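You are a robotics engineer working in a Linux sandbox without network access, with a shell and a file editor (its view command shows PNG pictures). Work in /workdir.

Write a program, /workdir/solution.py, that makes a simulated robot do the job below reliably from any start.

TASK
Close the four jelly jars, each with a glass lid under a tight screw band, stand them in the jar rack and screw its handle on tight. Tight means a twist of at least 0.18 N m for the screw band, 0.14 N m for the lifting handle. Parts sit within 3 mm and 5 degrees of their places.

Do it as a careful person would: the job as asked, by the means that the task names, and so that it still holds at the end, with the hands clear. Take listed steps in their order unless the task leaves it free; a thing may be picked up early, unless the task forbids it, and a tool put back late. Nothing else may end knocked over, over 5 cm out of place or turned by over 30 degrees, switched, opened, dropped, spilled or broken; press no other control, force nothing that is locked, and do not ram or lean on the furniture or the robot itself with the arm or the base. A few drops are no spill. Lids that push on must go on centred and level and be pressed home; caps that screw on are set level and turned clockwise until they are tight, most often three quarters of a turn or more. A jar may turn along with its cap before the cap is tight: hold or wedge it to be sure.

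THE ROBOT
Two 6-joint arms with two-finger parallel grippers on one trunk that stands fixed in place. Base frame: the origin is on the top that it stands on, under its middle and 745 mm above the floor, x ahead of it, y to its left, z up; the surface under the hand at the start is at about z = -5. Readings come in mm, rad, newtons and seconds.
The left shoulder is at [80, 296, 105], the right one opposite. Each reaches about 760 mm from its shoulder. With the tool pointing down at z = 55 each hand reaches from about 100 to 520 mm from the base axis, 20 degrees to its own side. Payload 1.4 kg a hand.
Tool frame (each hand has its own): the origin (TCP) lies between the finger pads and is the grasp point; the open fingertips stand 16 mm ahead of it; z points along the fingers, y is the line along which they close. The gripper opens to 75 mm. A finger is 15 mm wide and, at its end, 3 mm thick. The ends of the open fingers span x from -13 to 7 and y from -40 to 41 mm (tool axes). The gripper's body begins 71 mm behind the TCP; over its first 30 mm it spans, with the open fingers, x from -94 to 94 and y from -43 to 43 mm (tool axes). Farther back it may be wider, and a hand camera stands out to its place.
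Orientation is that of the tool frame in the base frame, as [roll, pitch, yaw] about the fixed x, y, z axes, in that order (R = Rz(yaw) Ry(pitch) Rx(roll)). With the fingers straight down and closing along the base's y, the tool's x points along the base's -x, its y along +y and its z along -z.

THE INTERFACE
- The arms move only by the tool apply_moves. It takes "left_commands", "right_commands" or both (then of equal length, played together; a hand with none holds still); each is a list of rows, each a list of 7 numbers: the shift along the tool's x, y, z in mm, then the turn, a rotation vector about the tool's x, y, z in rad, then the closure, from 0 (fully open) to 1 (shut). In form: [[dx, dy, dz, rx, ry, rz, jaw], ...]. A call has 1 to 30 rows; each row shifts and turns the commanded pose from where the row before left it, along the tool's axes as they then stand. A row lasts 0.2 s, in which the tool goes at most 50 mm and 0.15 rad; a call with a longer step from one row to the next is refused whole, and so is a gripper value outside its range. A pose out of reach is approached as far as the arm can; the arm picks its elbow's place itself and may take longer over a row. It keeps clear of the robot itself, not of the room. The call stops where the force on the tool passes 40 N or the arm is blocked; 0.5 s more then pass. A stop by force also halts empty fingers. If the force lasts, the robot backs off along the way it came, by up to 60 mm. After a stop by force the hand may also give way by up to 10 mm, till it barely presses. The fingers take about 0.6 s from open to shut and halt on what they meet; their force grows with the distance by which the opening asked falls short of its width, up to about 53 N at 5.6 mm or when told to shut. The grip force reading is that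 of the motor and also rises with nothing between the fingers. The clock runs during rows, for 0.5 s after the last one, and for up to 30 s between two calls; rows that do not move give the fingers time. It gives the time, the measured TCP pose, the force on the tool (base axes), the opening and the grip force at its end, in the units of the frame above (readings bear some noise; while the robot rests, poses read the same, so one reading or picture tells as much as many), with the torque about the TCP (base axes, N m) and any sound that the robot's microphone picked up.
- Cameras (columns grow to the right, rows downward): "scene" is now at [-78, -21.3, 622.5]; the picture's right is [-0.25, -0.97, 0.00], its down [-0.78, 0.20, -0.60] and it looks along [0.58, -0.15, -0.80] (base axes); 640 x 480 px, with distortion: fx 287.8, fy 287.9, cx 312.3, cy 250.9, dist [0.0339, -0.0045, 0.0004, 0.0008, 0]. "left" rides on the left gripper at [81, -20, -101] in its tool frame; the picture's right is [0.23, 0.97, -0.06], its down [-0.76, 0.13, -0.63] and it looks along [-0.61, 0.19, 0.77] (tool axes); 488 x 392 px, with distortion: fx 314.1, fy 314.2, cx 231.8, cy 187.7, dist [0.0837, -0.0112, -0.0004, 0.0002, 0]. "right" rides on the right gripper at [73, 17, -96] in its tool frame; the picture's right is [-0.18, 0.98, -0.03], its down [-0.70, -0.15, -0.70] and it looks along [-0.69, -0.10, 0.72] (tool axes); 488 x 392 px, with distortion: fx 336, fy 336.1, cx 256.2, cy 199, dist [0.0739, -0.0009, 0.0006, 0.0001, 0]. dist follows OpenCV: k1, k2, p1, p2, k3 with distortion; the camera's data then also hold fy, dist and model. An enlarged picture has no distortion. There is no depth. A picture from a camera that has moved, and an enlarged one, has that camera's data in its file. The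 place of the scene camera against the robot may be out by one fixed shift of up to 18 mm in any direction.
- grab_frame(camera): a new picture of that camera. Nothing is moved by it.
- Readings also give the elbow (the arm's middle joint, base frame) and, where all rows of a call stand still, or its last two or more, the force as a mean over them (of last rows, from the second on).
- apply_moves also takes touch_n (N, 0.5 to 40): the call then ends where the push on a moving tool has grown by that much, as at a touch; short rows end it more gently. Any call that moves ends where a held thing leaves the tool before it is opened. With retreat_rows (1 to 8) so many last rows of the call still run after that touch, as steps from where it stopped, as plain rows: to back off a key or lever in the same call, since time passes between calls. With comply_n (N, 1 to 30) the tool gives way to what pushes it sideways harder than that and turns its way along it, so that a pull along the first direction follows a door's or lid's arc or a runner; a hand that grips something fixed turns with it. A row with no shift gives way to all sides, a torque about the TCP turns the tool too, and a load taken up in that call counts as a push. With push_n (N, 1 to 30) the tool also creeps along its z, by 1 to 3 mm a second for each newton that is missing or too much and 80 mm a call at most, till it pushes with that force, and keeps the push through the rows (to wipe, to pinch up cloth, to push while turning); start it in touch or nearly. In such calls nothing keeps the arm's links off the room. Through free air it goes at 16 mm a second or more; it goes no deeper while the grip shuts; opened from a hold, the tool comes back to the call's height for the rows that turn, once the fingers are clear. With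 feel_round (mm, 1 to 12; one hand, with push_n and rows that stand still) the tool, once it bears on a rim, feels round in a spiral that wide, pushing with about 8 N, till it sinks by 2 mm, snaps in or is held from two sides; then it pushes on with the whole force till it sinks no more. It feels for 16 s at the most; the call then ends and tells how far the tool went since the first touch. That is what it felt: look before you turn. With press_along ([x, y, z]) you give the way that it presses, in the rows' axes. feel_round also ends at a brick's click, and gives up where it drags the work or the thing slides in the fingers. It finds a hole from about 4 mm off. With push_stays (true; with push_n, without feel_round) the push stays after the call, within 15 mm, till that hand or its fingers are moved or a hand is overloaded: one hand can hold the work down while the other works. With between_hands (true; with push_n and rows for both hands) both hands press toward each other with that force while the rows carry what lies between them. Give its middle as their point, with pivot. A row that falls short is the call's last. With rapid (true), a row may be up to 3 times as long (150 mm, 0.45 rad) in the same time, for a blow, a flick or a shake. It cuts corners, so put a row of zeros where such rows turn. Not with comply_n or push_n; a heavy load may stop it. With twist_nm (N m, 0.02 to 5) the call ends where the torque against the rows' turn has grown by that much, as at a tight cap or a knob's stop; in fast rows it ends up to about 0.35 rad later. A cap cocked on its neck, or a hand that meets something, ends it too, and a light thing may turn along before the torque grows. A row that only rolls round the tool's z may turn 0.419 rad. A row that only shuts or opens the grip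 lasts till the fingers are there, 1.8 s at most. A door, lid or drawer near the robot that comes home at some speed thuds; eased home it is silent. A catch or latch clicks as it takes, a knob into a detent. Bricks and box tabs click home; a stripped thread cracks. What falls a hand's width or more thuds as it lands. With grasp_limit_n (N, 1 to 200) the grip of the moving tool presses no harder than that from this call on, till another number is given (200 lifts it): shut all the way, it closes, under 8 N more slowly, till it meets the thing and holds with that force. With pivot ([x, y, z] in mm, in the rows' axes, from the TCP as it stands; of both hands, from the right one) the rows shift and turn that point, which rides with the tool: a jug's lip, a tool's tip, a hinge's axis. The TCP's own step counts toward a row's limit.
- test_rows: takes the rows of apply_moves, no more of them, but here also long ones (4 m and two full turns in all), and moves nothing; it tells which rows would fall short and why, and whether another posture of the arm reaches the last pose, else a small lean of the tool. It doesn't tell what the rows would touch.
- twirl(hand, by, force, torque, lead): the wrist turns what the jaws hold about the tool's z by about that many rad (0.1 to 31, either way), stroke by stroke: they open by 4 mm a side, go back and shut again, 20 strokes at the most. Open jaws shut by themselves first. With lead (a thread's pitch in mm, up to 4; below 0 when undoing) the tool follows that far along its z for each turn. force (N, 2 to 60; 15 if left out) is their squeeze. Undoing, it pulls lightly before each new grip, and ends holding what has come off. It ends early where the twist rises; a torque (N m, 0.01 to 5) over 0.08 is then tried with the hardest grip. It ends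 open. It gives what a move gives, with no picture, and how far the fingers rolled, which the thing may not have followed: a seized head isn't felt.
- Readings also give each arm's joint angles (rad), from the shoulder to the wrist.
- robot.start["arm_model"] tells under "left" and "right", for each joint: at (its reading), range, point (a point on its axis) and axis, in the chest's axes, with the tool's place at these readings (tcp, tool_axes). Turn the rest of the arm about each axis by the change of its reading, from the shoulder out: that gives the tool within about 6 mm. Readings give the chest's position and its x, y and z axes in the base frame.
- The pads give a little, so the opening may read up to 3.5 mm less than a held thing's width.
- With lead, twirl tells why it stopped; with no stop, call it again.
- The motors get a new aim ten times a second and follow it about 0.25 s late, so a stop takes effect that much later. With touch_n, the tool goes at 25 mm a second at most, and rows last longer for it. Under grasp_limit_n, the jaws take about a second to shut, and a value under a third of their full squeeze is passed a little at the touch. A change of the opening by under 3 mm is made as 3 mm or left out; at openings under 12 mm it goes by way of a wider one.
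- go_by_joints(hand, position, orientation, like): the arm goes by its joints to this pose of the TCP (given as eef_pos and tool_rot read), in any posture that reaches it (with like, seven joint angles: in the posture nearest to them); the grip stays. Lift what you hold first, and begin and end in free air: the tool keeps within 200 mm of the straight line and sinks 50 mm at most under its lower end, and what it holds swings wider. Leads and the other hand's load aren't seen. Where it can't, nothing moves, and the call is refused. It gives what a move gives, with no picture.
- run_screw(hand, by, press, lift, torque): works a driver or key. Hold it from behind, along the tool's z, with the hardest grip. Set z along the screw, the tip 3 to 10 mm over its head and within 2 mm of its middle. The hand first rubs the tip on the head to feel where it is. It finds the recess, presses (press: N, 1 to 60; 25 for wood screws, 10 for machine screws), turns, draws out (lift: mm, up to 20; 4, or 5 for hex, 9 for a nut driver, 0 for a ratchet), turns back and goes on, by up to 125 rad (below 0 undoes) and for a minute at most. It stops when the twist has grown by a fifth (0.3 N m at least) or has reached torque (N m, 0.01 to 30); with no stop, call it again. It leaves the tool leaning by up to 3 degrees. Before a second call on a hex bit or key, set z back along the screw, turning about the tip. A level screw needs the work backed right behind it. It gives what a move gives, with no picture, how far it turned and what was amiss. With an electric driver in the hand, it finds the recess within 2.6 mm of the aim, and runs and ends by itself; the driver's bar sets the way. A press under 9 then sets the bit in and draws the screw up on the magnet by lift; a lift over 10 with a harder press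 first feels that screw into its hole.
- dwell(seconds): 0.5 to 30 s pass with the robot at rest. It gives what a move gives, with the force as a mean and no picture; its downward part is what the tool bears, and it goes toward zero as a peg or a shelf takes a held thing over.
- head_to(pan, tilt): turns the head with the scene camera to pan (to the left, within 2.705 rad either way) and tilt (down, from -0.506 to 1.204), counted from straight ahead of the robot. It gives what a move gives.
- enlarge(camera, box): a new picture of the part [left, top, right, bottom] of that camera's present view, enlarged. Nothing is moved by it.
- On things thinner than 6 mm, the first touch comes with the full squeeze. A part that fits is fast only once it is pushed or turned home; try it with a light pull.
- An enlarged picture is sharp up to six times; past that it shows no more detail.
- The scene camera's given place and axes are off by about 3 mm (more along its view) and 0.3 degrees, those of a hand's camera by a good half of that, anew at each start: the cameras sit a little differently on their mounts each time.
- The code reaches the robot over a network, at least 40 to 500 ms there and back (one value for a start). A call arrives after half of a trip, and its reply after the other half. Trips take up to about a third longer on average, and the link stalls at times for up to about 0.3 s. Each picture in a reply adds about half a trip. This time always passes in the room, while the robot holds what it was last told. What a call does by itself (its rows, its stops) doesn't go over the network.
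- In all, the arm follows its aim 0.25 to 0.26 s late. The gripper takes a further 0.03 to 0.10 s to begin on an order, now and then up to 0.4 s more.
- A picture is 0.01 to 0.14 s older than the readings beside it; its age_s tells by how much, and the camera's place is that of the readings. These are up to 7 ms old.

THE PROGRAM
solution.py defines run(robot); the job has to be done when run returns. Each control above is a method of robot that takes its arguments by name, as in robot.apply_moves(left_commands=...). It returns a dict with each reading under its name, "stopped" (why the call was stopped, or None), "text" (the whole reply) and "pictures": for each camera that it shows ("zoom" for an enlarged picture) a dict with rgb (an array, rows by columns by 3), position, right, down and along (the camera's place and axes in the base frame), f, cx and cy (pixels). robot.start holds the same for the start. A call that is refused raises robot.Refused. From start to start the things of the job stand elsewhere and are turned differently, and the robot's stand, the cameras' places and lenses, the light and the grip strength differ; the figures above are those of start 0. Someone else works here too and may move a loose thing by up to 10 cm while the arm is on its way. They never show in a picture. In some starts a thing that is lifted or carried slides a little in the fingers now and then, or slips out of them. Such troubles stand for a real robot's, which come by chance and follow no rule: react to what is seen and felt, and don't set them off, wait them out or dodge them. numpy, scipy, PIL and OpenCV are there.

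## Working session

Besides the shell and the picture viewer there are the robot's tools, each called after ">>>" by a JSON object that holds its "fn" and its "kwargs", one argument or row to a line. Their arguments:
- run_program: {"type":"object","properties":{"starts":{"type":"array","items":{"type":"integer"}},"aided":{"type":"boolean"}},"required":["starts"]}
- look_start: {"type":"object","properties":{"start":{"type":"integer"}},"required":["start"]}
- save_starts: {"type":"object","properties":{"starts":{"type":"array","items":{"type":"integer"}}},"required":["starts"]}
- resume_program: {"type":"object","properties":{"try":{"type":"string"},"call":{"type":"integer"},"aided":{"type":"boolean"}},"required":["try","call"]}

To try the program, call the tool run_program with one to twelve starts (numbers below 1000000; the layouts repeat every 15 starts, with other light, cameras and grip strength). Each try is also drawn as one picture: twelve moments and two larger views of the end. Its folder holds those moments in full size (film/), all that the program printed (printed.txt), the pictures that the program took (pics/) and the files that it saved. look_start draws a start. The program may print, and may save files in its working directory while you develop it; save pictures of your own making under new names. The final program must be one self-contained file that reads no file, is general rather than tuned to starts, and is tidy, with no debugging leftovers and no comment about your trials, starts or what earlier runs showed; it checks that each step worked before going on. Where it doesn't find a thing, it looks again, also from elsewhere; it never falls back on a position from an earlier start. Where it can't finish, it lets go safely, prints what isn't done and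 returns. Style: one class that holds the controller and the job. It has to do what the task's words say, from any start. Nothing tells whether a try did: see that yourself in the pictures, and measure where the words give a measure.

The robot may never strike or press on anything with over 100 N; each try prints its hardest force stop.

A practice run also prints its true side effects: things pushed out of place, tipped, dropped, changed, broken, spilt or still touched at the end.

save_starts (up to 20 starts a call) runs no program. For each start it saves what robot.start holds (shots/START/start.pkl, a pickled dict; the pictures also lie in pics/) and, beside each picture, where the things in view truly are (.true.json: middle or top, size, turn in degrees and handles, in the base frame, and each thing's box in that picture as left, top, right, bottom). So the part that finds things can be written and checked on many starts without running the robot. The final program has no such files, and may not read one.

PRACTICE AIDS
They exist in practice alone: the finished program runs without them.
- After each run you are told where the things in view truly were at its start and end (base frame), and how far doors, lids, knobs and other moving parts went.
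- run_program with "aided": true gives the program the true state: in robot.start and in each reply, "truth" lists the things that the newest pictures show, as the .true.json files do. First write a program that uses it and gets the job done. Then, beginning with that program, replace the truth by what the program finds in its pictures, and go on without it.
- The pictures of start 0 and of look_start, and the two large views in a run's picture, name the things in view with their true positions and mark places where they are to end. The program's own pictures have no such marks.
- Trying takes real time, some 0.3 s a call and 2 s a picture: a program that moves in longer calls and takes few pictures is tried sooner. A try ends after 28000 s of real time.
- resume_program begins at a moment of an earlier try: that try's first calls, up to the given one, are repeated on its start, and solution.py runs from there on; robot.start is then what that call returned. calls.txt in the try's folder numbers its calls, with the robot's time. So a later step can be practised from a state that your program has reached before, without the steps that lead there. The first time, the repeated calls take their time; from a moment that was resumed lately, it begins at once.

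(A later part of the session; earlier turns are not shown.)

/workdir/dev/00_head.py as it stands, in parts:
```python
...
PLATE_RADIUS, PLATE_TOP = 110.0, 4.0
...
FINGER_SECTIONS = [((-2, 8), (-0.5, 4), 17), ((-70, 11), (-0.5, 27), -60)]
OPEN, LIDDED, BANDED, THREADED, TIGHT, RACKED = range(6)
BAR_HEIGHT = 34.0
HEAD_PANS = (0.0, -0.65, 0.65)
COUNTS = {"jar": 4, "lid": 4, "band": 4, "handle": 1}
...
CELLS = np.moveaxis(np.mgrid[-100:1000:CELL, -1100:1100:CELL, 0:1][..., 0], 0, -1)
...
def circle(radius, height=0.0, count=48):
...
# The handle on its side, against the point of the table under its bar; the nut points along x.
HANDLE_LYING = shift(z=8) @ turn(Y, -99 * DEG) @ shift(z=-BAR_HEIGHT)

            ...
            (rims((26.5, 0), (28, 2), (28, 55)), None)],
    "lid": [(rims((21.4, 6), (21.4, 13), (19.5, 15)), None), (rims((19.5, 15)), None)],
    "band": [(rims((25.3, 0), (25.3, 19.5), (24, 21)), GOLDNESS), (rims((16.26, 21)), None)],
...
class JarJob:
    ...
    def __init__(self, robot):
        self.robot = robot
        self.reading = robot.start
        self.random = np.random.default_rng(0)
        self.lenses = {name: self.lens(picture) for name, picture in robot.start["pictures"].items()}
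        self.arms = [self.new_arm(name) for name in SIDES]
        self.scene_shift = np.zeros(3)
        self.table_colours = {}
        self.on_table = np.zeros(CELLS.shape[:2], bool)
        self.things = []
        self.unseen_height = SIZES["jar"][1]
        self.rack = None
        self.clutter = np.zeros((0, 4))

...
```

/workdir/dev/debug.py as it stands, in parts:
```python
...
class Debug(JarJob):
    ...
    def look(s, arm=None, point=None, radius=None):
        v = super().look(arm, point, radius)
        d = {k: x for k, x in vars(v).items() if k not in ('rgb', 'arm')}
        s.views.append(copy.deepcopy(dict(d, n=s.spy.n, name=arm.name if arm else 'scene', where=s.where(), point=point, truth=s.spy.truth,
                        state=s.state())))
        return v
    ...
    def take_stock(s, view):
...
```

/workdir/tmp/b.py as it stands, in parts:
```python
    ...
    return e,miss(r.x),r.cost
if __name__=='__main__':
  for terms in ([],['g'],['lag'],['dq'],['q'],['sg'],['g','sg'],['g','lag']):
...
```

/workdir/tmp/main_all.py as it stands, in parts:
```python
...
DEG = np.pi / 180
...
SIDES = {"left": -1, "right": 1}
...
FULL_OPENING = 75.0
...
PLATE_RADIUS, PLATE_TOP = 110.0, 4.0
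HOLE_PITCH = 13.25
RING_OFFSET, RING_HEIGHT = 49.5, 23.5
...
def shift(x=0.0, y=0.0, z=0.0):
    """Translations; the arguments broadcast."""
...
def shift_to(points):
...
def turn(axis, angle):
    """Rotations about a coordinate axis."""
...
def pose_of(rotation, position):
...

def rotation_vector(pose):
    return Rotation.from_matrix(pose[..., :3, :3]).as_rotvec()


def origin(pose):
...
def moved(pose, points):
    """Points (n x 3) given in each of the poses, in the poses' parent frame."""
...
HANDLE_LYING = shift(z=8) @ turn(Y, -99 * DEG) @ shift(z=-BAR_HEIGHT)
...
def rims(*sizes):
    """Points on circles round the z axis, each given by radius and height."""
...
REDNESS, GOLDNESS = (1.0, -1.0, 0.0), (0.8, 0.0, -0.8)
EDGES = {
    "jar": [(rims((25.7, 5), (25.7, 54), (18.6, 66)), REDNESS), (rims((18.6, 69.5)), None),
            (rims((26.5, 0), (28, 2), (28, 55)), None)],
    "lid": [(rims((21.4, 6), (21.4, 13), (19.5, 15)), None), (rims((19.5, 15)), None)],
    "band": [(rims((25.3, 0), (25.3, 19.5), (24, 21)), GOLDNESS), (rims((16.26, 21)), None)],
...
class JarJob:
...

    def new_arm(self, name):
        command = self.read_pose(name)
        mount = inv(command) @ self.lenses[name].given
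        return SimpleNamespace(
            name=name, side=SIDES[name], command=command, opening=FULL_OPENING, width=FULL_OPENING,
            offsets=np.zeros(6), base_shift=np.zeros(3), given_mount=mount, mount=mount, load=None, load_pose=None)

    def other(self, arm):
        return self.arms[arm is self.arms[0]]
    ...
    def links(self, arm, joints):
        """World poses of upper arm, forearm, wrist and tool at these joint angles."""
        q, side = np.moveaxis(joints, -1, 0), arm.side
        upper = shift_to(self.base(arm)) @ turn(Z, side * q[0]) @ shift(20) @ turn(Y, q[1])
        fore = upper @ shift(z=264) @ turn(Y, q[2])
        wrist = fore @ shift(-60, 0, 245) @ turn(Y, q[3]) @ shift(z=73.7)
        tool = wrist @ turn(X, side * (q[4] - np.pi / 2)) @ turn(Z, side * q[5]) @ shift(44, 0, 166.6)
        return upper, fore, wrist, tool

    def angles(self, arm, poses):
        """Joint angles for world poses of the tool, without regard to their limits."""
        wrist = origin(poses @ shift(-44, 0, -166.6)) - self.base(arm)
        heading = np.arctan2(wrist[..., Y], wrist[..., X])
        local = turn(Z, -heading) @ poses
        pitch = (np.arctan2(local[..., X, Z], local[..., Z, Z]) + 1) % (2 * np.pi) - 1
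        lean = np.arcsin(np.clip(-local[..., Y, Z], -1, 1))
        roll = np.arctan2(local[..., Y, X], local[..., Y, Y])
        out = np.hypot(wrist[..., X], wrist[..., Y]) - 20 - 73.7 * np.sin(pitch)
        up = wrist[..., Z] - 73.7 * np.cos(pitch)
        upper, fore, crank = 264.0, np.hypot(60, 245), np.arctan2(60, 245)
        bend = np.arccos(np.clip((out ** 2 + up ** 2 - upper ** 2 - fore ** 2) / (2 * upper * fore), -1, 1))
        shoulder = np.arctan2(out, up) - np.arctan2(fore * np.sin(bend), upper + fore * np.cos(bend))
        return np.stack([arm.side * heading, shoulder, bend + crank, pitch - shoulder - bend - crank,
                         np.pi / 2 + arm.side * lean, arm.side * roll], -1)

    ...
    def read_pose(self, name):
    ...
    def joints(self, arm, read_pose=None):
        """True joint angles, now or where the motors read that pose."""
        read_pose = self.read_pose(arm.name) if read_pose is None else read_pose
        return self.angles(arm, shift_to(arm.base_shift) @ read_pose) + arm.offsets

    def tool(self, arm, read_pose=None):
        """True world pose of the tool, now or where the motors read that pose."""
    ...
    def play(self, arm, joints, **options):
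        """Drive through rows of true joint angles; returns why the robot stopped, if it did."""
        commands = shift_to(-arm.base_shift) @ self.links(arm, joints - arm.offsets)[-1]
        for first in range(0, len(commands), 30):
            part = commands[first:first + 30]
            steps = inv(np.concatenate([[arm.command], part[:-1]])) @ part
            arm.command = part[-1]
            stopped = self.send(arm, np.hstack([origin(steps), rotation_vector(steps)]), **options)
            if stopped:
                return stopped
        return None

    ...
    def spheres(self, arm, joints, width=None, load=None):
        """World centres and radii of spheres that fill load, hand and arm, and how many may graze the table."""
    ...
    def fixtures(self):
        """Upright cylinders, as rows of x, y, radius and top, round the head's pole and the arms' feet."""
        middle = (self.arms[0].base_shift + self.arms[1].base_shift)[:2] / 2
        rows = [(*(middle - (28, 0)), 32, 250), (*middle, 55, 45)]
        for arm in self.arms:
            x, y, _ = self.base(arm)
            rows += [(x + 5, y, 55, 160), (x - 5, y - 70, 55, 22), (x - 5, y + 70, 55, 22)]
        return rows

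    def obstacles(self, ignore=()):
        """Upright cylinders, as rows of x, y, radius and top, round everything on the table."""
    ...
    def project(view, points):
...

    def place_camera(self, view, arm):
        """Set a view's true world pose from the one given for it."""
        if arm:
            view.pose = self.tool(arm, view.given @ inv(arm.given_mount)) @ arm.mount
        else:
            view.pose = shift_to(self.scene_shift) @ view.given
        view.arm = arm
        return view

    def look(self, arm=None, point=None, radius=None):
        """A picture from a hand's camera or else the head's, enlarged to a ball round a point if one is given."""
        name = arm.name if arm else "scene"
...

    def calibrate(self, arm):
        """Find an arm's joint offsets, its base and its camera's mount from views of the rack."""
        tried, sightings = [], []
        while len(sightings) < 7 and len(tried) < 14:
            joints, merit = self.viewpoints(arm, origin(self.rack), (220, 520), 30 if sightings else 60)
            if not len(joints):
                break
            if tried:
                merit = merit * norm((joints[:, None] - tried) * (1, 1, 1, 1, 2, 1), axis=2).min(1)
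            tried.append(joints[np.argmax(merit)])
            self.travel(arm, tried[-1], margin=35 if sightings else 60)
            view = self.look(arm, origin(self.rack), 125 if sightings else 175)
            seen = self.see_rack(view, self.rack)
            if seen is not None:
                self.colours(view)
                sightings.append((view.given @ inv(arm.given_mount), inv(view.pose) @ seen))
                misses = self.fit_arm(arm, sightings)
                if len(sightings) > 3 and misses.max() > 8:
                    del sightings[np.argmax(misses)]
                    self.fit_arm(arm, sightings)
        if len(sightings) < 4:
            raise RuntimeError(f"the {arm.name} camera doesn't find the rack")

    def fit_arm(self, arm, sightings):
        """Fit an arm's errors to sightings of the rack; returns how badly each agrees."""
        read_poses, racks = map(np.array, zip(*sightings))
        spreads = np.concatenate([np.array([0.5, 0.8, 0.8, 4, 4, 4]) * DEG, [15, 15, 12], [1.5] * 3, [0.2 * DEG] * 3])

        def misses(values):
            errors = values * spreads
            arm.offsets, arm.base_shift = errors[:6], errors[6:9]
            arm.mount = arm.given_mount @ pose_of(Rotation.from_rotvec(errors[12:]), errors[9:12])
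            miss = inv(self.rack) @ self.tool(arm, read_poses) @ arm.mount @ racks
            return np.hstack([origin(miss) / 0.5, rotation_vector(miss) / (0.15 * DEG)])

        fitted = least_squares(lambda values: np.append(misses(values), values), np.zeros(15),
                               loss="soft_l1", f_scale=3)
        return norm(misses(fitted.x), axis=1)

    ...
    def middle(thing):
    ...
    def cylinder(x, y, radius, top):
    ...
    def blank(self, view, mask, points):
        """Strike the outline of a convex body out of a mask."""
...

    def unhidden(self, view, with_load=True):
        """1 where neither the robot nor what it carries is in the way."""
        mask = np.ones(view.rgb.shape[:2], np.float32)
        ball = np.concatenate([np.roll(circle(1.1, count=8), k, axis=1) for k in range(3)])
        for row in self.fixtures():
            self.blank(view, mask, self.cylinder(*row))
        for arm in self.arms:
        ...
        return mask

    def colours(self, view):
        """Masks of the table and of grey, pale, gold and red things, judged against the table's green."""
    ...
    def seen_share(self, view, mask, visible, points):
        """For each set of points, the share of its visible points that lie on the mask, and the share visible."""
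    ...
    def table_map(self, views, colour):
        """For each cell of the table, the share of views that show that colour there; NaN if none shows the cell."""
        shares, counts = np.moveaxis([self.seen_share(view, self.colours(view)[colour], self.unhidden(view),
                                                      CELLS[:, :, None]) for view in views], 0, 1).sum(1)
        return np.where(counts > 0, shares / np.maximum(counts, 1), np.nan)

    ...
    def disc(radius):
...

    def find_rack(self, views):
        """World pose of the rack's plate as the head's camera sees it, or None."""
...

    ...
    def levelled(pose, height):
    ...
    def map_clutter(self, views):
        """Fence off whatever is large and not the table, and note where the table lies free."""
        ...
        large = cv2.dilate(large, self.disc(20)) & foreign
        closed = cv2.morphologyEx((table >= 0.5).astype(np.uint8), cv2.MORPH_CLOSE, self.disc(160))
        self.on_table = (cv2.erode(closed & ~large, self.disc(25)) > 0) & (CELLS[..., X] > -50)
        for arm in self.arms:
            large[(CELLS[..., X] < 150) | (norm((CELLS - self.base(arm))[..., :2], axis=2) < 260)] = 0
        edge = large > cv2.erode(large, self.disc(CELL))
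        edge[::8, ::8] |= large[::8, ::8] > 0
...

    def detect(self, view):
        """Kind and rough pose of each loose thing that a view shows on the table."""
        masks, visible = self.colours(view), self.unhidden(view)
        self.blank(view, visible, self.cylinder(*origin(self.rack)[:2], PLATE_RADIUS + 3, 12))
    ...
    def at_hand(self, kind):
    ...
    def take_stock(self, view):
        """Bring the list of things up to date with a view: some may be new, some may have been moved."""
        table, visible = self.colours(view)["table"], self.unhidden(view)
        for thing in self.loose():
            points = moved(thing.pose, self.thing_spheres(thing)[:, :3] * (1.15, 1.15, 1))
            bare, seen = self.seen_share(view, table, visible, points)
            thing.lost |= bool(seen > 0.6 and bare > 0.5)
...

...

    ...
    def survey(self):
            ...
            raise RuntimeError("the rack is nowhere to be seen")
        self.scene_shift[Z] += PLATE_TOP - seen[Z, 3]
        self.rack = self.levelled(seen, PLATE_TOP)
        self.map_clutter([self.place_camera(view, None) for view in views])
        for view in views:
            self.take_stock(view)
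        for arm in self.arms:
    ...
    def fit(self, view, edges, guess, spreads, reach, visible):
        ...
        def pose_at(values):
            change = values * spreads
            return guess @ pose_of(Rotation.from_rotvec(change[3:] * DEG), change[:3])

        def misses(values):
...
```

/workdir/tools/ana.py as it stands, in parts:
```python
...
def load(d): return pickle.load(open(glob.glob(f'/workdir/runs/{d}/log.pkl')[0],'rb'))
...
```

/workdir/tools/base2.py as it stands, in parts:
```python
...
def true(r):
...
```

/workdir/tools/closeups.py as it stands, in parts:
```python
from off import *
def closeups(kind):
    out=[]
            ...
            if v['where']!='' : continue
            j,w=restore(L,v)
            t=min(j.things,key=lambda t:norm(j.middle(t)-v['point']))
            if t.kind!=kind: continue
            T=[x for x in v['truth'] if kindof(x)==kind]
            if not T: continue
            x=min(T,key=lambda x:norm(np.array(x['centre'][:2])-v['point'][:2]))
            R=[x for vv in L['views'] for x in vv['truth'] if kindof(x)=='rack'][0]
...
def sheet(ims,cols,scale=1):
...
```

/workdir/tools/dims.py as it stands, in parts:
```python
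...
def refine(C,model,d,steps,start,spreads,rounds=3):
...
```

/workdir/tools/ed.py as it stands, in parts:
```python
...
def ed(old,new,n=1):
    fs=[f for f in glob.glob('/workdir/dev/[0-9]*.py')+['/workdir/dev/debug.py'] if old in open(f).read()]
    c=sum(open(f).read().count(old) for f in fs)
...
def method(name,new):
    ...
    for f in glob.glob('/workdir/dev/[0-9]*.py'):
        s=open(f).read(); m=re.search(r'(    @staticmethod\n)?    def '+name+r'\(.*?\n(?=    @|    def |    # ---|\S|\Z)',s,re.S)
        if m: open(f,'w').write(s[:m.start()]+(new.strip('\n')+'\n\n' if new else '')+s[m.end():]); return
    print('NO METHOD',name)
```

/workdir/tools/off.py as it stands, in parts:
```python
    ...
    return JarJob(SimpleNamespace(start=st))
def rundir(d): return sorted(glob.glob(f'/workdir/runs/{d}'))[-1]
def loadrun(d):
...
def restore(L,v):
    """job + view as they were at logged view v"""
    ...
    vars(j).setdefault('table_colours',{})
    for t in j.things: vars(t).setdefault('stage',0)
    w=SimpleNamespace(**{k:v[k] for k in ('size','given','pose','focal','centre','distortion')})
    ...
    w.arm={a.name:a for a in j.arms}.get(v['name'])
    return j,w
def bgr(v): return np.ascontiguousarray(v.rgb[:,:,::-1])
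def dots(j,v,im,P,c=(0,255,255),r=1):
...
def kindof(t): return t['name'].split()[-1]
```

```bash
cd /workdir && cat > tmp/e.py <<'E'
import sys; sys.path.insert(0,'tools')
from ed import *
ed("HOLE_PITCH = 13.25","HOLE_PITCH = 13.2")
method('new_arm','''
    def new_arm(self, name):
        command = self.read_pose(name)
        foot, mount = shift(60.0, -300.0 * SIDES[name], 105.0), inv(command) @ self.lenses[name].given
        return SimpleNamespace(
            name=name, side=SIDES[name], command=command, opening=FULL_OPENING, width=FULL_OPENING,
            offsets=np.zeros(6), given_foot=foot, foot=foot, given_mount=mount, mount=mount, load=None, load_pose=None)
''')
method('base','''
    @staticmethod
    def base(arm):
        return origin(arm.foot)
''')
ed("upper = shift_to(self.base(arm)) @","upper = arm.foot @")
ed("        wrist = origin(poses @ shift(-44, 0, -166.6)) - self.base(arm)\n","        poses = inv(arm.foot) @ poses\n        wrist = origin(poses @ shift(-44, 0, -166.6))\n")
ed("self.angles(arm, shift_to(arm.base_shift) @ read_pose)","self.angles(arm, arm.foot @ inv(arm.given_foot) @ read_pose)")
ed("commands = shift_to(-arm.base_shift) @","commands = arm.given_foot @ inv(arm.foot) @")
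ed("""        middle = (self.arms[0].base_shift + self.arms[1].base_shift)[:2] / 2
""","""        middle = (self.base(self.arms[0]) + self.base(self.arms[1]))[:2] / 2 - (60, 0)
""")
ed("""[15, 15, 12], [1.5] * 3, [0.2 * DEG] * 3])""","""[15, 15, 12], [DEG, DEG, 0],
                                  [1.5] * 3, [0.2 * DEG] * 3])""")
ed("""            arm.offsets, arm.base_shift = errors[:6], errors[6:9]
            arm.mount = arm.given_mount @ pose_of(Rotation.from_rotvec(errors[12:]), errors[9:12])
""","""            arm.offsets = errors[:6]
            arm.foot, arm.mount = arm.given_foot @ small_move(errors[6:12]), arm.given_mount @ small_move(errors[12:])
""")
ed("(0.15 * DEG)])","(0.1 * DEG)])")
ed('''def rotation_vector(pose):''','''def small_move(change):
    """The pose for a shift and a rotation vector."""
    return pose_of(Rotation.from_rotvec(change[..., 3:]), change[..., :3])


def rotation_vector(pose):''')
ed("""            change = values * spreads
            return guess @ pose_of(Rotation.from_rotvec(change[3:] * DEG), change[:3])
""","""            return guess @ small_move(values * spreads * np.repeat([1, DEG], 3))
""")
ed('''    "jar": [(rims((25.7, 5), (25.7, 54), (18.6, 66)), REDNESS), (rims((18.6, 69.5)), None),
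            (rims((26.5, 0), (28, 2), (28, 55)), None)],
''','''    "jar": [(rims((24.5, 0), (27.75, 3), (27.75, 57), (20.6, 81.3), (19.9, 82)), None), (rims((17.1, 68)), REDNESS)],
''')
E
python tmp/e.py
python - <<'E'
s=open('/workdir/tools/off.py').read()
s=s.replace("    for t in j.things: vars(t)","    for a in j.arms:\n        if not hasattr(a,'foot'): a.given_foot=shift(60.,-300.*a.side,105.); a.foot=shift_to(a.base_shift)@a.given_foot\n    for t in j.things: vars(t)")
open('/workdir/tools/off.py','w').write(s)
s=open('/workdir/tools/closeups.py').read()
s=s.replace("            j,w=restore(L,v)\n","""            j,w=restore(L,v)
            k=(d[-2:],w.arm.name)
            if k not in CAL:
                S=[x for x in SIGHT if (x['name'],x['h'])==k][0]['S']; j.fit_arm(w.arm,[(x['read'],shift_to(-.004*origin(x['rack']))@x['rack']) for x in S]); CAL[k]=w.arm.offsets,w.arm.foot,w.arm.mount
            w.arm.offsets,w.arm.foot,w.arm.mount=CAL[k]; j.place_camera(w,w.arm)
""").replace("def closeups","SIGHT=pickle.load(open('/workdir/tmp/sight.pkl','rb')); CAL={}\ndef closeups")
open('/workdir/tools/closeups.py','w').write(s)
E
cat > tmp/a.py <<'E'
import sys; sys.path.insert(0,'tools')
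from dims import *
def crop(c,im,r=110):
    u=np.clip(c.j.project(c.w,c.true[None])[0],r,c.w.size-r).astype(int); return cv2.resize(im[u[1]-r:u[1]+r,u[0]-r:u[0]+r],(360,360),interpolation=cv2.INTER_CUBIC)
ims=[]
for k in ('lid','handle'):
    C=closeups(k); print(len(C)); ims+=[crop(c,bgr(c.w)) for c in (C[1::9][:4] if k=='lid' else C[::4][:8])]
sheet(ims,4)
E
python tmp/a.py
```

```text
Traceback (most recent call last):
  File "/workdir/tmp/a.py", line 7, in <module>
    C=closeups(k); print(len(C)); ims+=[crop(c,bgr(c.w)) for c in (C[1::9][:4] if k=='lid' else C[::4][:8])]
  File "/workdir/tools/closeups.py", line 12, in closeups
    S=[x for x in SIGHT if (x['name'],x['h'])==k][0]['S']; j.fit_arm(w.arm,[(x['read'],shift_to(-.004*origin(x['rack']))@x['rack']) for x in S]); CAL[k]=w.arm.offsets,w.arm.foot,w.arm.mount
                                                           ~~~~~~~~~^^^^^^^^^^^^^^^^^^^^^^^^^^^^^^^^^^^^^^^^^^^^^^^^^^^^^^^^^^^^^^^^^^^^^^^^^^^^
  File "/workdir/tmp/main_all.py", line 623, in fit_arm
    fitted = least_squares(lambda values: np.append(misses(values), values), np.zeros(15),
  File "/workdir/tmp/main_all.py", line 623, in <lambda>
    fitted = least_squares(lambda values: np.append(misses(values), values), np.zeros(15),
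                                                    ~~~~~~^^^^^^^^
  File "/workdir/tmp/main_all.py", line 617, in misses
    errors = values * spreads
             ~~~~~~~^~~~~~~~~
ValueError: operands could not be broadcast together with shapes (15,) (18,) 
```

View /workdir/tmp/m.png

```text
The path /workdir/tmp/m.png does not exist. Please provide a valid path.
```

```bash
cd /workdir && sed -i 's/np.zeros(15),/np.zeros(len(spreads)),/' dev/30_cam.py && python tmp/a.py 2>&1 | tail -5
```

```text
36
32
```

View /workdir/tmp/m.png

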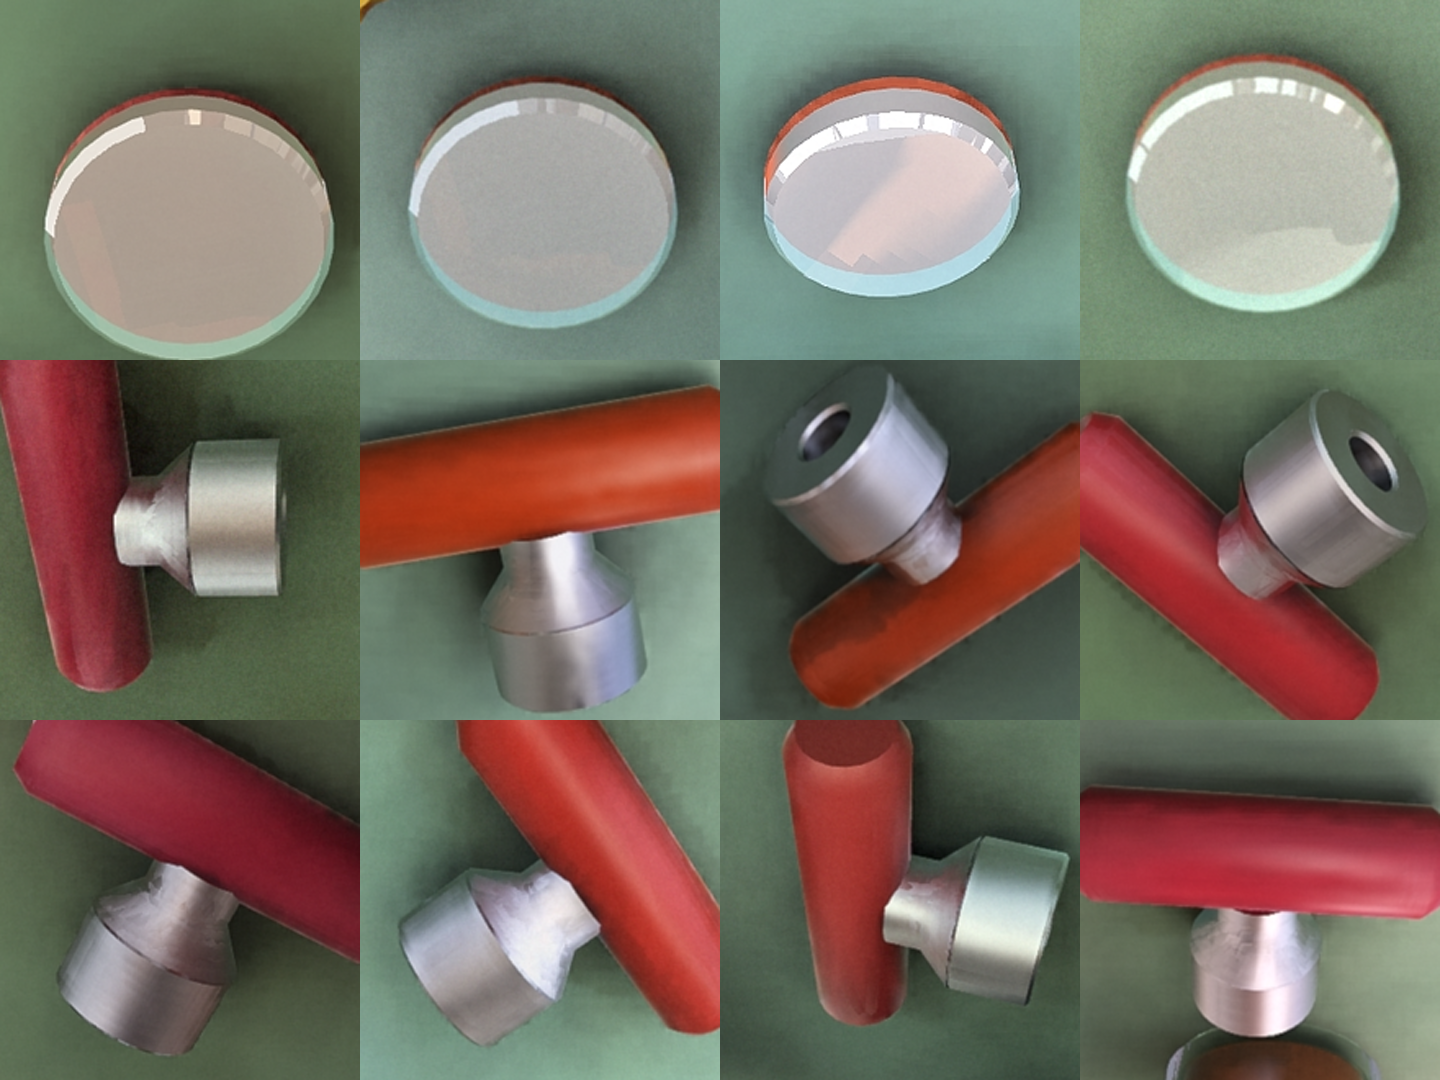

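```bash
cd /workdir && cat > tmp/a.py <<'E'
import sys; sys.path.insert(0,'tools')
from dims import *
k=sys.argv[1]; C=closeups(k)
if k=='lid':
    model=lambda d:[(rims((d[0],d[1]),(d[2],d[4]),(d[5],d[6])),None),(rims((d[2],d[3]),(d[2],d[4]),(d[5],d[6])),None)]
    d,E=refine(C,model,[21,6,21.4,8.5,13,19.5,15],[.2,.3,.1,.3,.3,.2,0],lambda c:shift(*c.true[:2]),[5,5,2,.3,.3,.01],5)
elif k=='band':
    model=lambda d:[(rims((d[0],0),(d[0],d[1]),(d[2],d[3])),GOLDNESS),(rims((d[4],d[3])),None)]
    d,E=refine(C,model,[25.3,19.5,24,21,16.26],[.1,.3,.2,.2,.1],lambda c:shift(*c.true[:2]),[5,5,2,.3,.3,.01],4)
else:
    def start(c):
        P=turn(Z,(c.x['yaw']+90)*DEG)@HANDLE_LYING; return shift(*(c.true-origin(P@shift(z=21)))[:2])@P
    model=lambda d:[(moved(shift(z=34)@turn(X,np.pi/2),rims((d[0],-d[3]),(d[1],-d[2]),(d[1],d[2]),(d[0],d[3]))),REDNESS),(rims((d[4],d[5]),(d[4],d[6]),(6,d[7])),None)]
    d,E=refine(C,model,[6,8,28,30,12,0,14,20],[.3,.1,.3,.2,.2,.3,.4,.4],start,[2,5,5,10,1,.5],5)
for n in sorted({c.name for c in C}): print(n,' '.join(str(np.round(e,1)) for c,e in zip(C,E) if c.name==n))
E
(python tmp/a.py lid > tmp/o1; python tmp/a.py band >> tmp/o1) & python tmp/a.py handle; wait; cat tmp/o1
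```

```text
[ 0.47  2.   -2.12  0.69] [1.97 1.83 1.78 0.05] [ 6.  8. 28. 30. 12.  0. 14. 20.]
[ 0.58  2.16 -2.39  0.72] [2.01 1.99 1.79 0.05] [ 6.9  8.2 27.4 30.  12.   0.  14.  21.6]
[ 0.67  2.21 -2.69  0.77] [2.07 2.13 1.68 0.05] [ 7.1   8.47 27.6  30.13 12.    0.2  14.   22.4 ]
[ 0.78  2.11 -2.87  0.85] [2.12 2.28 1.66 0.05] [ 7.1   8.67 27.45 30.23 12.    0.35 14.2  22.8 ]
[ 0.89  2.07 -2.98  0.88] [2.12 2.36 1.69 0.04] [ 6.98  8.75 27.45 30.31 12.08  0.59 14.2  22.96]
30 [-2.1 -2.3 -5.3  0.9] [-0.  -0.8 -3.9  0.8] [-0.8  1.1 -4.7  0.8]
31 [-0.6 -1.2 -5.6  0.9] [ 1.5  1.4 -4.3  0.8] [ 1.5  2.4 -3.4  0.9]
32 [ 2.   0.8 -2.7  0.9] [ 0.9  2.8 -1.7  0.9] [-0.7  3.8 -2.8  1. ]
33 [ 0.2 -2.4 -6.   1. ] [ 2.2 -2.1 -5.2  0.9] [ 2.6  2.  -3.4  0.8]
34 [-3.9  0.6 -4.8  0.8] [-1.4  3.  -6.1  0.9] [-2.6  4.7 -5.   0.9]
35 [ 4.7 -2.9 -2.2  0.9]
37 [ 1.5  1.  -3.2  0.9] [ 0.9  3.1 -2.5  0.9] [-0.8  3.6 -1.6  0.8]
39 [ 2.2  0.2 -1.3  0.8]
40 [ 1.8  3.4 -2.   0.9] [-0.4  5.  -2.3  0.9] [-2.3  4.2 -1.7  0.9]
41 [ 0.1  1.8 -2.3  0.9] [ 2.6  4.3 -0.5  0.8] [ 0.3  6.4 -1.9  0.9]
42 [ 3.7  0.8 -0.2  0.8] [ 5.6  3.1 -0.4  0.8] [ 2.4  4.9 -0.9  0.8]
43 [ 0.1  1.  -4.5  0.9] [ 2.9  2.1 -4.2  0.9] [ 3.5  4.  -4.3  0.9]
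[ 0.95 -1.78 -1.84  0.96] [1.94 1.96 1.71 0.03] [21.   6.  21.4  8.5 13.  19.5 15. ]
[ 1.12 -1.83 -1.85  0.99] [2.01 2.01 1.75 0.03] [21.4  6.3 21.4  8.5 13.  19.7 15. ]
[ 1.14 -1.82 -1.84  0.99] [2.02 2.01 1.75 0.03] [21.4   6.1  21.4   8.7  13.   19.83 15.  ]
[ 1.14 -1.82 -1.84  0.99] [2.02 2.02 1.76 0.03] [21.4   6.1  21.4   8.7  13.   19.93 15.  ]
[ 1.15 -1.83 -1.9   0.99] [2.03 2.03 1.76 0.03] [21.4   6.1  21.4   8.58 13.   20.01 15.  ]
30 [ 0.6 -4.4 -1.5  1. ] [ 1.8 -2.  -1.5  1. ] [ 1.5 -0.6 -1.3  1. ]
31 [-0.7 -3.2  1.9  1. ] [ 1.2 -2.5  2.1  1. ] [ 1.6 -1.1  1.4  1. ]
33 [ 0.  -2.5 -1.4  1. ] [ 1.2 -0.3 -0.4  1. ] [ 1.6  0.3 -0.6  1. ]
34 [ 0.4 -7.9 -0.8  1. ] [ 3.1 -6.9 -0.8  1. ] [ 4.6 -5.1 -0.7  1. ]
35 [-0.3 -5.2 -3.2  0.9] [ 1.8 -3.2 -3.   0.9] [ 2.4 -1.8 -3.1  0.9]
37 [-1.4 -4.1 -6.6  1. ] [ 2.4 -2.  -1.6  1. ] [-0.4 -0.6 -2.8  1. ]
38 [ 1.4  0.5 -3.1  0.9] [-1.9 -1.2 -3.2  1. ] [-3.5 -0.6 -3.   1. ]
39 [ 4.3 -2.8 -0.8  0.9] [ 5.4 -2.2 -0.3  1. ] [ 5.4 -1.6 -0.4  1. ]
40 [-0.5 -1.8 -3.8  1. ] [-0.5  1.3 -4.2  1. ] [-1.9  1.4 -4.1  1. ]
41 [ 1.1 -2.6 -1.9  1. ] [ 1.7 -0.9 -1.6  1. ] [ 2.2 -0.2 -1.9  1. ]
42 [-0.6 -1.8 -4.   1. ] [-0.  -0.5 -3.4  1. ] [-1.  -0.7 -3.1  1. ]
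43 [-2.1 -3.4 -3.1  1. ] [ 1.1 -2.5 -2.7  1. ] [ 1.8 -1.1 -2.4  1. ]
[ 0.06 -1.54 -0.36  0.93] [1.92 1.6  1.75 0.26] [25.3  19.5  24.   21.   16.26]
[ 0.05 -1.39  0.    0.95] [1.95 1.59 1.7  0.26] [25.3  18.6  24.   21.   16.16]
[ 0.   -1.3   0.1   0.95] [1.96 1.62 1.73 0.26] [25.3  18.2  24.   21.   16.09]
[ 0.   -1.28  0.16  0.95] [1.97 1.6  1.71 0.26] [25.3  18.05 23.9  21.   16.09]
30 [ 0.4 -5.2  3.8  0.9] [ 1.7 -3.2  3.9  1. ] [ 0.9 -3.2  4.2  1. ]
31 [-0.2 -2.8  3.4  0.9] [ 0.5 -1.3  3.5  0.9] [-0.4 -1.1  3.1  0.9]
32 [-3.9 -1.7 -1.7  0.9] [0.  0.6 1.3 0.3] [-4.2 -3.4 -2.   1. ]
33 [ 0.6 -0.8  1.1  1. ] [-0.5 -0.6  1.3  1. ] [-0.2 -1.9  1.4  1. ]
34 [ 2.1 -7.1  3.2  0.9] [3.8 1.8 2.3 0.4] [-1.  -2.4 -0.8  0.4]
35 [ 1.3 -1.3 -1.4  1. ] [ 0.7 -0.9 -1.1  1. ] [ 0.9 -1.3 -0.6  0.9]
37 [-1.  -1.5 -0.5  1. ] [-1.5 -2.1 -0.6  1. ] [-1.2 -2.4 -0.7  1. ]
38 [0. 0. 0. 0.] [-4.5 -3.3 -0.4  1. ] [0. 0. 0. 0.]
39 [4.4 0.3 0.4 1. ] [ 3.5 -0.   0.2  1. ] [ 3.1 -0.6  0.2  1. ]
40 [-2.1  0.3 -0.6  1. ] [-0.3 -0.5 -0.   0.9] [-1.8 -0.6 -0.3  1. ]
41 [ 0.6 -2.   0.5  0.9] [ 0.7 -0.9  0.8  1. ] [ 0.2 -1.5  0.3  1. ]
42 [-2.2 -0.7 -1.7  1. ] [-2.7 -2.2 -1.7  0.9] [-1.2 -3.  -1.5  1. ]
43 [ 0.4 -1.5 -0.   0.9] [ 1.2 -0.3  0.6  0.9] [ 0.8 -1.   0.6  1. ]
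```

```bash
cd /workdir && cat > tmp/e.py <<'E'
import sys,re; sys.path.insert(0,'tools')
from ed import *
ed("BAR_HEIGHT = 34.0","BAR_HEIGHT = 33.4")
ed("HANDLE_LYING = shift(z=8) @","HANDLE_LYING = shift(z=8.7) @")
s=open('dev/00_head.py').read()
a=s.index('    "lid": [(rims('); b=s.index('}\n',a)
s=s[:a]+'''    "lid": [(rims((21.15, 6.1), (21.15, 13), (19.7, 15)), None), (rims((21.15, 8.6), (21.15, 13), (19.7, 15)), None)],
    "band": [(rims((25.3, 0), (25.3, 18.2), (23.9, 21)), GOLDNESS), (rims((16.1, 21)), None)],
    "handle": [(moved(shift(z=BAR_HEIGHT) @ turn(X, np.pi / 2), rims((7, -30), (8.7, -27), (8.7, 27), (7, 30))), REDNESS),
               (rims((12, 0), (12, 13.5), (6, 22)), None)],
'''+s[b:]
open('dev/00_head.py','w').write(s)
method('place_camera','''
    def place_camera(self, view, arm):
        """Set a view's true world pose from the one given for it, and note what the robot hides in it."""
        if arm:
            view.pose = self.tool(arm, view.given @ inv(arm.given_mount)) @ arm.mount
        else:
            view.pose = shift(z=self.scene_lift) @ view.given
        view.arm = arm
        view.visible = self.unhidden(view)
        return view
''')
ed("        self.scene_shift = np.zeros(3)\n","        self.scene_lift = 0.0\n")
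method('unhidden','''
    def hand_outline(self, view, arm, tool):
        """A mask that is 0 where a hand at that pose is in the way."""
        mask = np.ones(view.rgb.shape[:2], np.float32)
        for side in (-1, 1):
            finger = [(x, side * (arm.width / 2 + y), z) for xs, ys, z in FINGER_SECTIONS for x in xs for y in ys]
            self.blank(view, mask, moved(tool, finger))
        self.blank(view, mask, moved(tool, list(itertools.product((-95, 10), (-62, 62), (-100, -58)))))
        return mask

    def unhidden(self, view):
        """A mask that is 0 where the robot is in the way."""
        ball = np.concatenate([np.roll(circle(1.1, count=8), k, axis=1) for k in range(3)])
        mask = np.minimum(*(self.hand_outline(view, arm, self.tool(arm)) for arm in self.arms))
        for row in self.fixtures():
            self.blank(view, mask, self.cylinder(*row))
        for arm in self.arms:
            centres, radii, _ = self.spheres(arm, self.joints(arm), load=(None, None))
            self.blank(view, mask, np.vstack([self.base(arm) + (15, 0, 0) + 38 * ball, centres[-1] + 42 * ball]))
            for centre, radius in zip(centres, radii):
                if radius >= 20 and norm(centre - origin(view.pose)) > 170:
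                    self.blank(view, mask, centre + radius * ball)
        return mask
''')
ed("""self.seen_share(view, self.colours(view)[colour], self.unhidden(view),
                                                      CELLS[:, :, None])""","""self.seen_share(view, self.colours(view)[colour], view.visible,
                                                      CELLS[:, :, None])""")
ed("masks, visible = self.colours(view), self.unhidden(view)","masks, visible = self.colours(view), view.visible.copy()")
ed("""        table, visible = self.colours(view)["table"], self.unhidden(view)
""","""        table = self.colours(view)["table"]
""")
ed("bare, seen = self.seen_share(view, table, visible, points)","bare, seen = self.seen_share(view, table, view.visible, points)")
ed("""        closed = cv2.morphologyEx((table >= 0.5).astype(np.uint8), cv2.MORPH_CLOSE, self.disc(160))
        self.on_table = (cv2.erode(closed & ~large, self.disc(25)) > 0) & (CELLS[..., X] > -50)
        for arm in self.arms:
            large[(CELLS[..., X] < 150) | (norm((CELLS - self.base(arm))[..., :2], axis=2) < 260)] = 0
""","""        for arm in self.arms:
            large[(CELLS[..., X] < 150) | (norm((CELLS - self.base(arm))[..., :2], axis=2) < 260)] = 0
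        top = cv2.morphologyEx(((table >= 0.5) & (CELLS[..., X] < 720)).astype(np.uint8), cv2.MORPH_OPEN, self.disc(30))
        cv2.fillConvexPoly(top, cv2.convexHull(cv2.findNonZero(top)), 1)
        self.on_table = (cv2.erode(top & ~large, self.disc(25)) > 0) & (CELLS[..., X] > -50)
""")
ed("""        self.scene_shift[Z] += PLATE_TOP - seen[Z, 3]
        self.rack = self.levelled(seen, PLATE_TOP)
        self.map_clutter([self.place_camera(view, None) for view in views])
        for view in views:
""","""        self.scene_lift = PLATE_TOP - seen[Z, 3]
        self.rack = self.levelled(seen, PLATE_TOP)
        for view in [*views, first_view]:
            view.pose = shift(z=self.scene_lift) @ view.given
        self.map_clutter(views)
        for view in [*views, first_view]:
""")
ed("""        for arm in self.arms:
            start = self.joints(arm)
            raised""","""        first_view = self.look()
        for arm in self.arms:
            start = self.joints(arm)
            raised""")
E
python tmp/e.py
python - <<'E'
s=open('/workdir/tools/off.py').read()
s=s.replace("    return j,w\n","    if not hasattr(j,'scene_lift'): j.scene_lift=j.scene_shift[2]\n    j.lenses={k:SimpleNamespace(**x,rgb=np.zeros((*x['size'][::-1],3),np.uint8)) for k,x in L['lenses'].items()}\n    w.visible=j.unhidden(w)\n    return j,w\n")
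open('/workdir/tools/off.py','w').write(s)
s=open('/workdir/dev/debug.py').read()
s=s.replace("('rgb', 'arm')","('rgb', 'arm', 'visible')")
open('/workdir/dev/debug.py','w').write(s)
E
cat > tools/stock.py <<'E'
"""replay the survey's pictures through the present detection code"""
from off import *
LAY=pickle.load(open('/workdir/tmp/layouts.pkl','rb'))
def replay(d,show=None):
    L=loadrun(d); s=int(d.split('start')[1]); T=[t for t in LAY[s%15] if kindof(t) in COUNTS]
    V=[v for v in L['views'] if 'survey' in v['where'] and 'find_rack' not in v['where']]
    J,_=restore(L,V[-1]); J.things=[]; J.table_colours={}; W=[]
    for v in V:
        j,w=restore(L,v); w.where=v['where']
        if not w.arm: w.pose=shift(z=J.scene_lift)@w.given
        W.append(w)
    head=[w for w in W if w.where=='survey/turn_head'][-3:]; J.map_clutter(head); msg=''
    def state():
        miss=[f"{kindof(t)}{t['centre'][:2]}" for t in T if not any(norm(J.middle(x)[:2]-t['centre'][:2])<30 for x in J.at_hand(kindof(t)))]
        false=[f"{x.kind}{J.middle(x)[:2].round()}" for x in J.things if not x.lost and not any(norm(J.middle(x)[:2]-t['centre'][:2])<30 for t in T if kindof(t)==x.kind)]
        return f"miss {' '.join(miss)} false {' '.join(false)}"
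    for w in head+[w for w in W if w.where=='survey']: J.take_stock(w)
    a=state(); n=0
    for w in W:
        if 'calibrate' in w.where: J.colours(w)
        if 'search' in w.where: J.take_stock(w); n+=bool(w.arm)
    print(s,a,'| after',n,'hand views:',state(),flush=True)
    return J,W,T
if __name__=='__main__':
    for d in sorted(sum((glob.glob('/workdir/runs/'+p) for p in sys.argv[1:]),[])): replay(d.split('/')[-1])
E
cd tools && time python stock.py '01[45]_*'
```

```text
34 miss lid[145.0, -406.0] false  | after 2 hand views: miss  false 
40 miss  false  | after 0 hand views: miss  false 
30 miss  false handle[487. 181.] | after 0 hand views: miss  false handle[487. 181.]
31 miss  false  | after 0 hand views: miss  false 
32 miss  false  | after 0 hand views: miss  false 
33 miss  false  | after 0 hand views: miss  false 
35 miss band[118.0, -432.0] false handle[ -49. -287.] handle[ -55. -233.] handle[ -38. -387.] | after 8 hand views: miss  false handle[ -49. -287.] handle[ -55. -233.] handle[ -38. -387.] handle[   1. -873.] handle[  73. -965.]Traceback (most recent call last):
  File "/workdir/tools/stock.py", line 25, in <module>
    for d in sorted(sum((glob.glob('/workdir/runs/'+p) for p in sys.argv[1:]),[])): replay(d.split('/')[-1])
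                                                                                    ~~~~~~^^^^^^^^^^^^^^^^^^
  File "/workdir/tools/stock.py", line 12, in replay
    head=[w for w in W if w.where=='survey/turn_head'][-3:]; J.map_clutter(head); msg=''
                                                             ~~~~~~~~~~~~~^^^^^^
  File "/workdir/tmp/main_all.py", line 725, in map_clutter
    foreign = (table < 0.5) & (norm(CELLS - origin(self.rack), axis=2) > 135)
                                            ~~~~~~^^^^^^^^^^^
  File "/workdir/tmp/main_all.py", line 83, in origin
    return pose[..., :3, 3]
           ~~~~^^^^^^^^^^^^
TypeError: 'NoneType' object is not subscriptable

real	0m11.575s
user	0m11.018s
sys	0m0.716s
```

```bash
cd /workdir && sed -i "s/    J,_=restore(L,V\[-1\]); /    J,_=restore(L,dict(V[-1],state=L['state'])); /" tools/stock.py && cat > tmp/a.py <<'E'
import sys; sys.path.insert(0,'tools')
from stock import *
ims=[]
def over(J,w):
    m=J.colours(w); im=bgr(w); o=np.zeros_like(im)
    for k,c in (('table',(0,110,0)),('grey',(120,120,120)),('pale',(255,255,255)),('gold',(0,220,220)),('red',(0,0,255))): o[m[k]>0]=c
    o[w.visible==0]=o[w.visible==0]//2+np.uint8([100,0,0])
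    e=J.on_table>cv2.erode(J.on_table.astype(np.uint8),np.ones((3,3))); dots(J,w,im,CELLS[e]); return [cv2.resize(x,(480,360)) for x in (im,o)]
for s in (35,36,37,38,39,41,42,43):
    J,W,T=replay(f'015_start{s}')
    if s==35: ims+=over(J,W[2])
    if s==43: ims+=over(J,W[0])
    if s==42:
        ims+=over(J,W[1])
        H=[w for w in W if 'search' in w.where and w.arm and w.arm.name=='left']
        for w in H[:3]: ims+=over(J,w)
ims+=[ims[0]*0]*(-len(ims)%4)
cv2.imwrite('tmp/m.png',np.vstack([np.hstack(ims[i:i+4]) for i in range(0,len(ims),4)]))
E
python tmp/a.py
```

```text
35 miss band[118.0, -432.0] false handle[ -49. -287.] handle[ -55. -233.] handle[ -38. -387.] | after 8 hand views: miss  false handle[ -49. -287.] handle[ -55. -233.] handle[ -38. -387.] handle[   1. -873.] handle[  73. -965.]
36 miss jar[50.0, 578.0] jar[129.0, 814.0] jar[180.0, 722.0] false  | after 0 hand views: miss jar[50.0, 578.0] jar[129.0, 814.0] jar[180.0, 722.0] false 
37 miss jar[552.0, 522.0] false  | after 2 hand views: miss  false handle[322. 651.] handle[385. 700.]
38 miss  false  | after 0 hand views: miss  false 
39 miss lid[203.0, -765.0] band[17.0, -450.0] band[47.0, -584.0] band[281.0, -763.0] false  | after 9 hand views: miss lid[203.0, -765.0] band[47.0, -584.0] band[281.0, -763.0] false lid[263. 137.]
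41 miss band[48.0, -647.0] band[86.0, -529.0] false  | after 10 hand views: miss band[48.0, -647.0] false handle[ 394. -576.] handle[ 382. -670.] handle[ 394. -724.] handle[147. -47.]
42 miss jar[140.0, 425.0] false handle[167. 461.] | after 6 hand views: miss jar[140.0, 425.0] false 
43 miss lid[162.0, -815.0] band[36.0, -587.0] band[80.0, -530.0] false  | after 9 hand views: miss lid[162.0, -815.0] false handle[  43. -109.]
```

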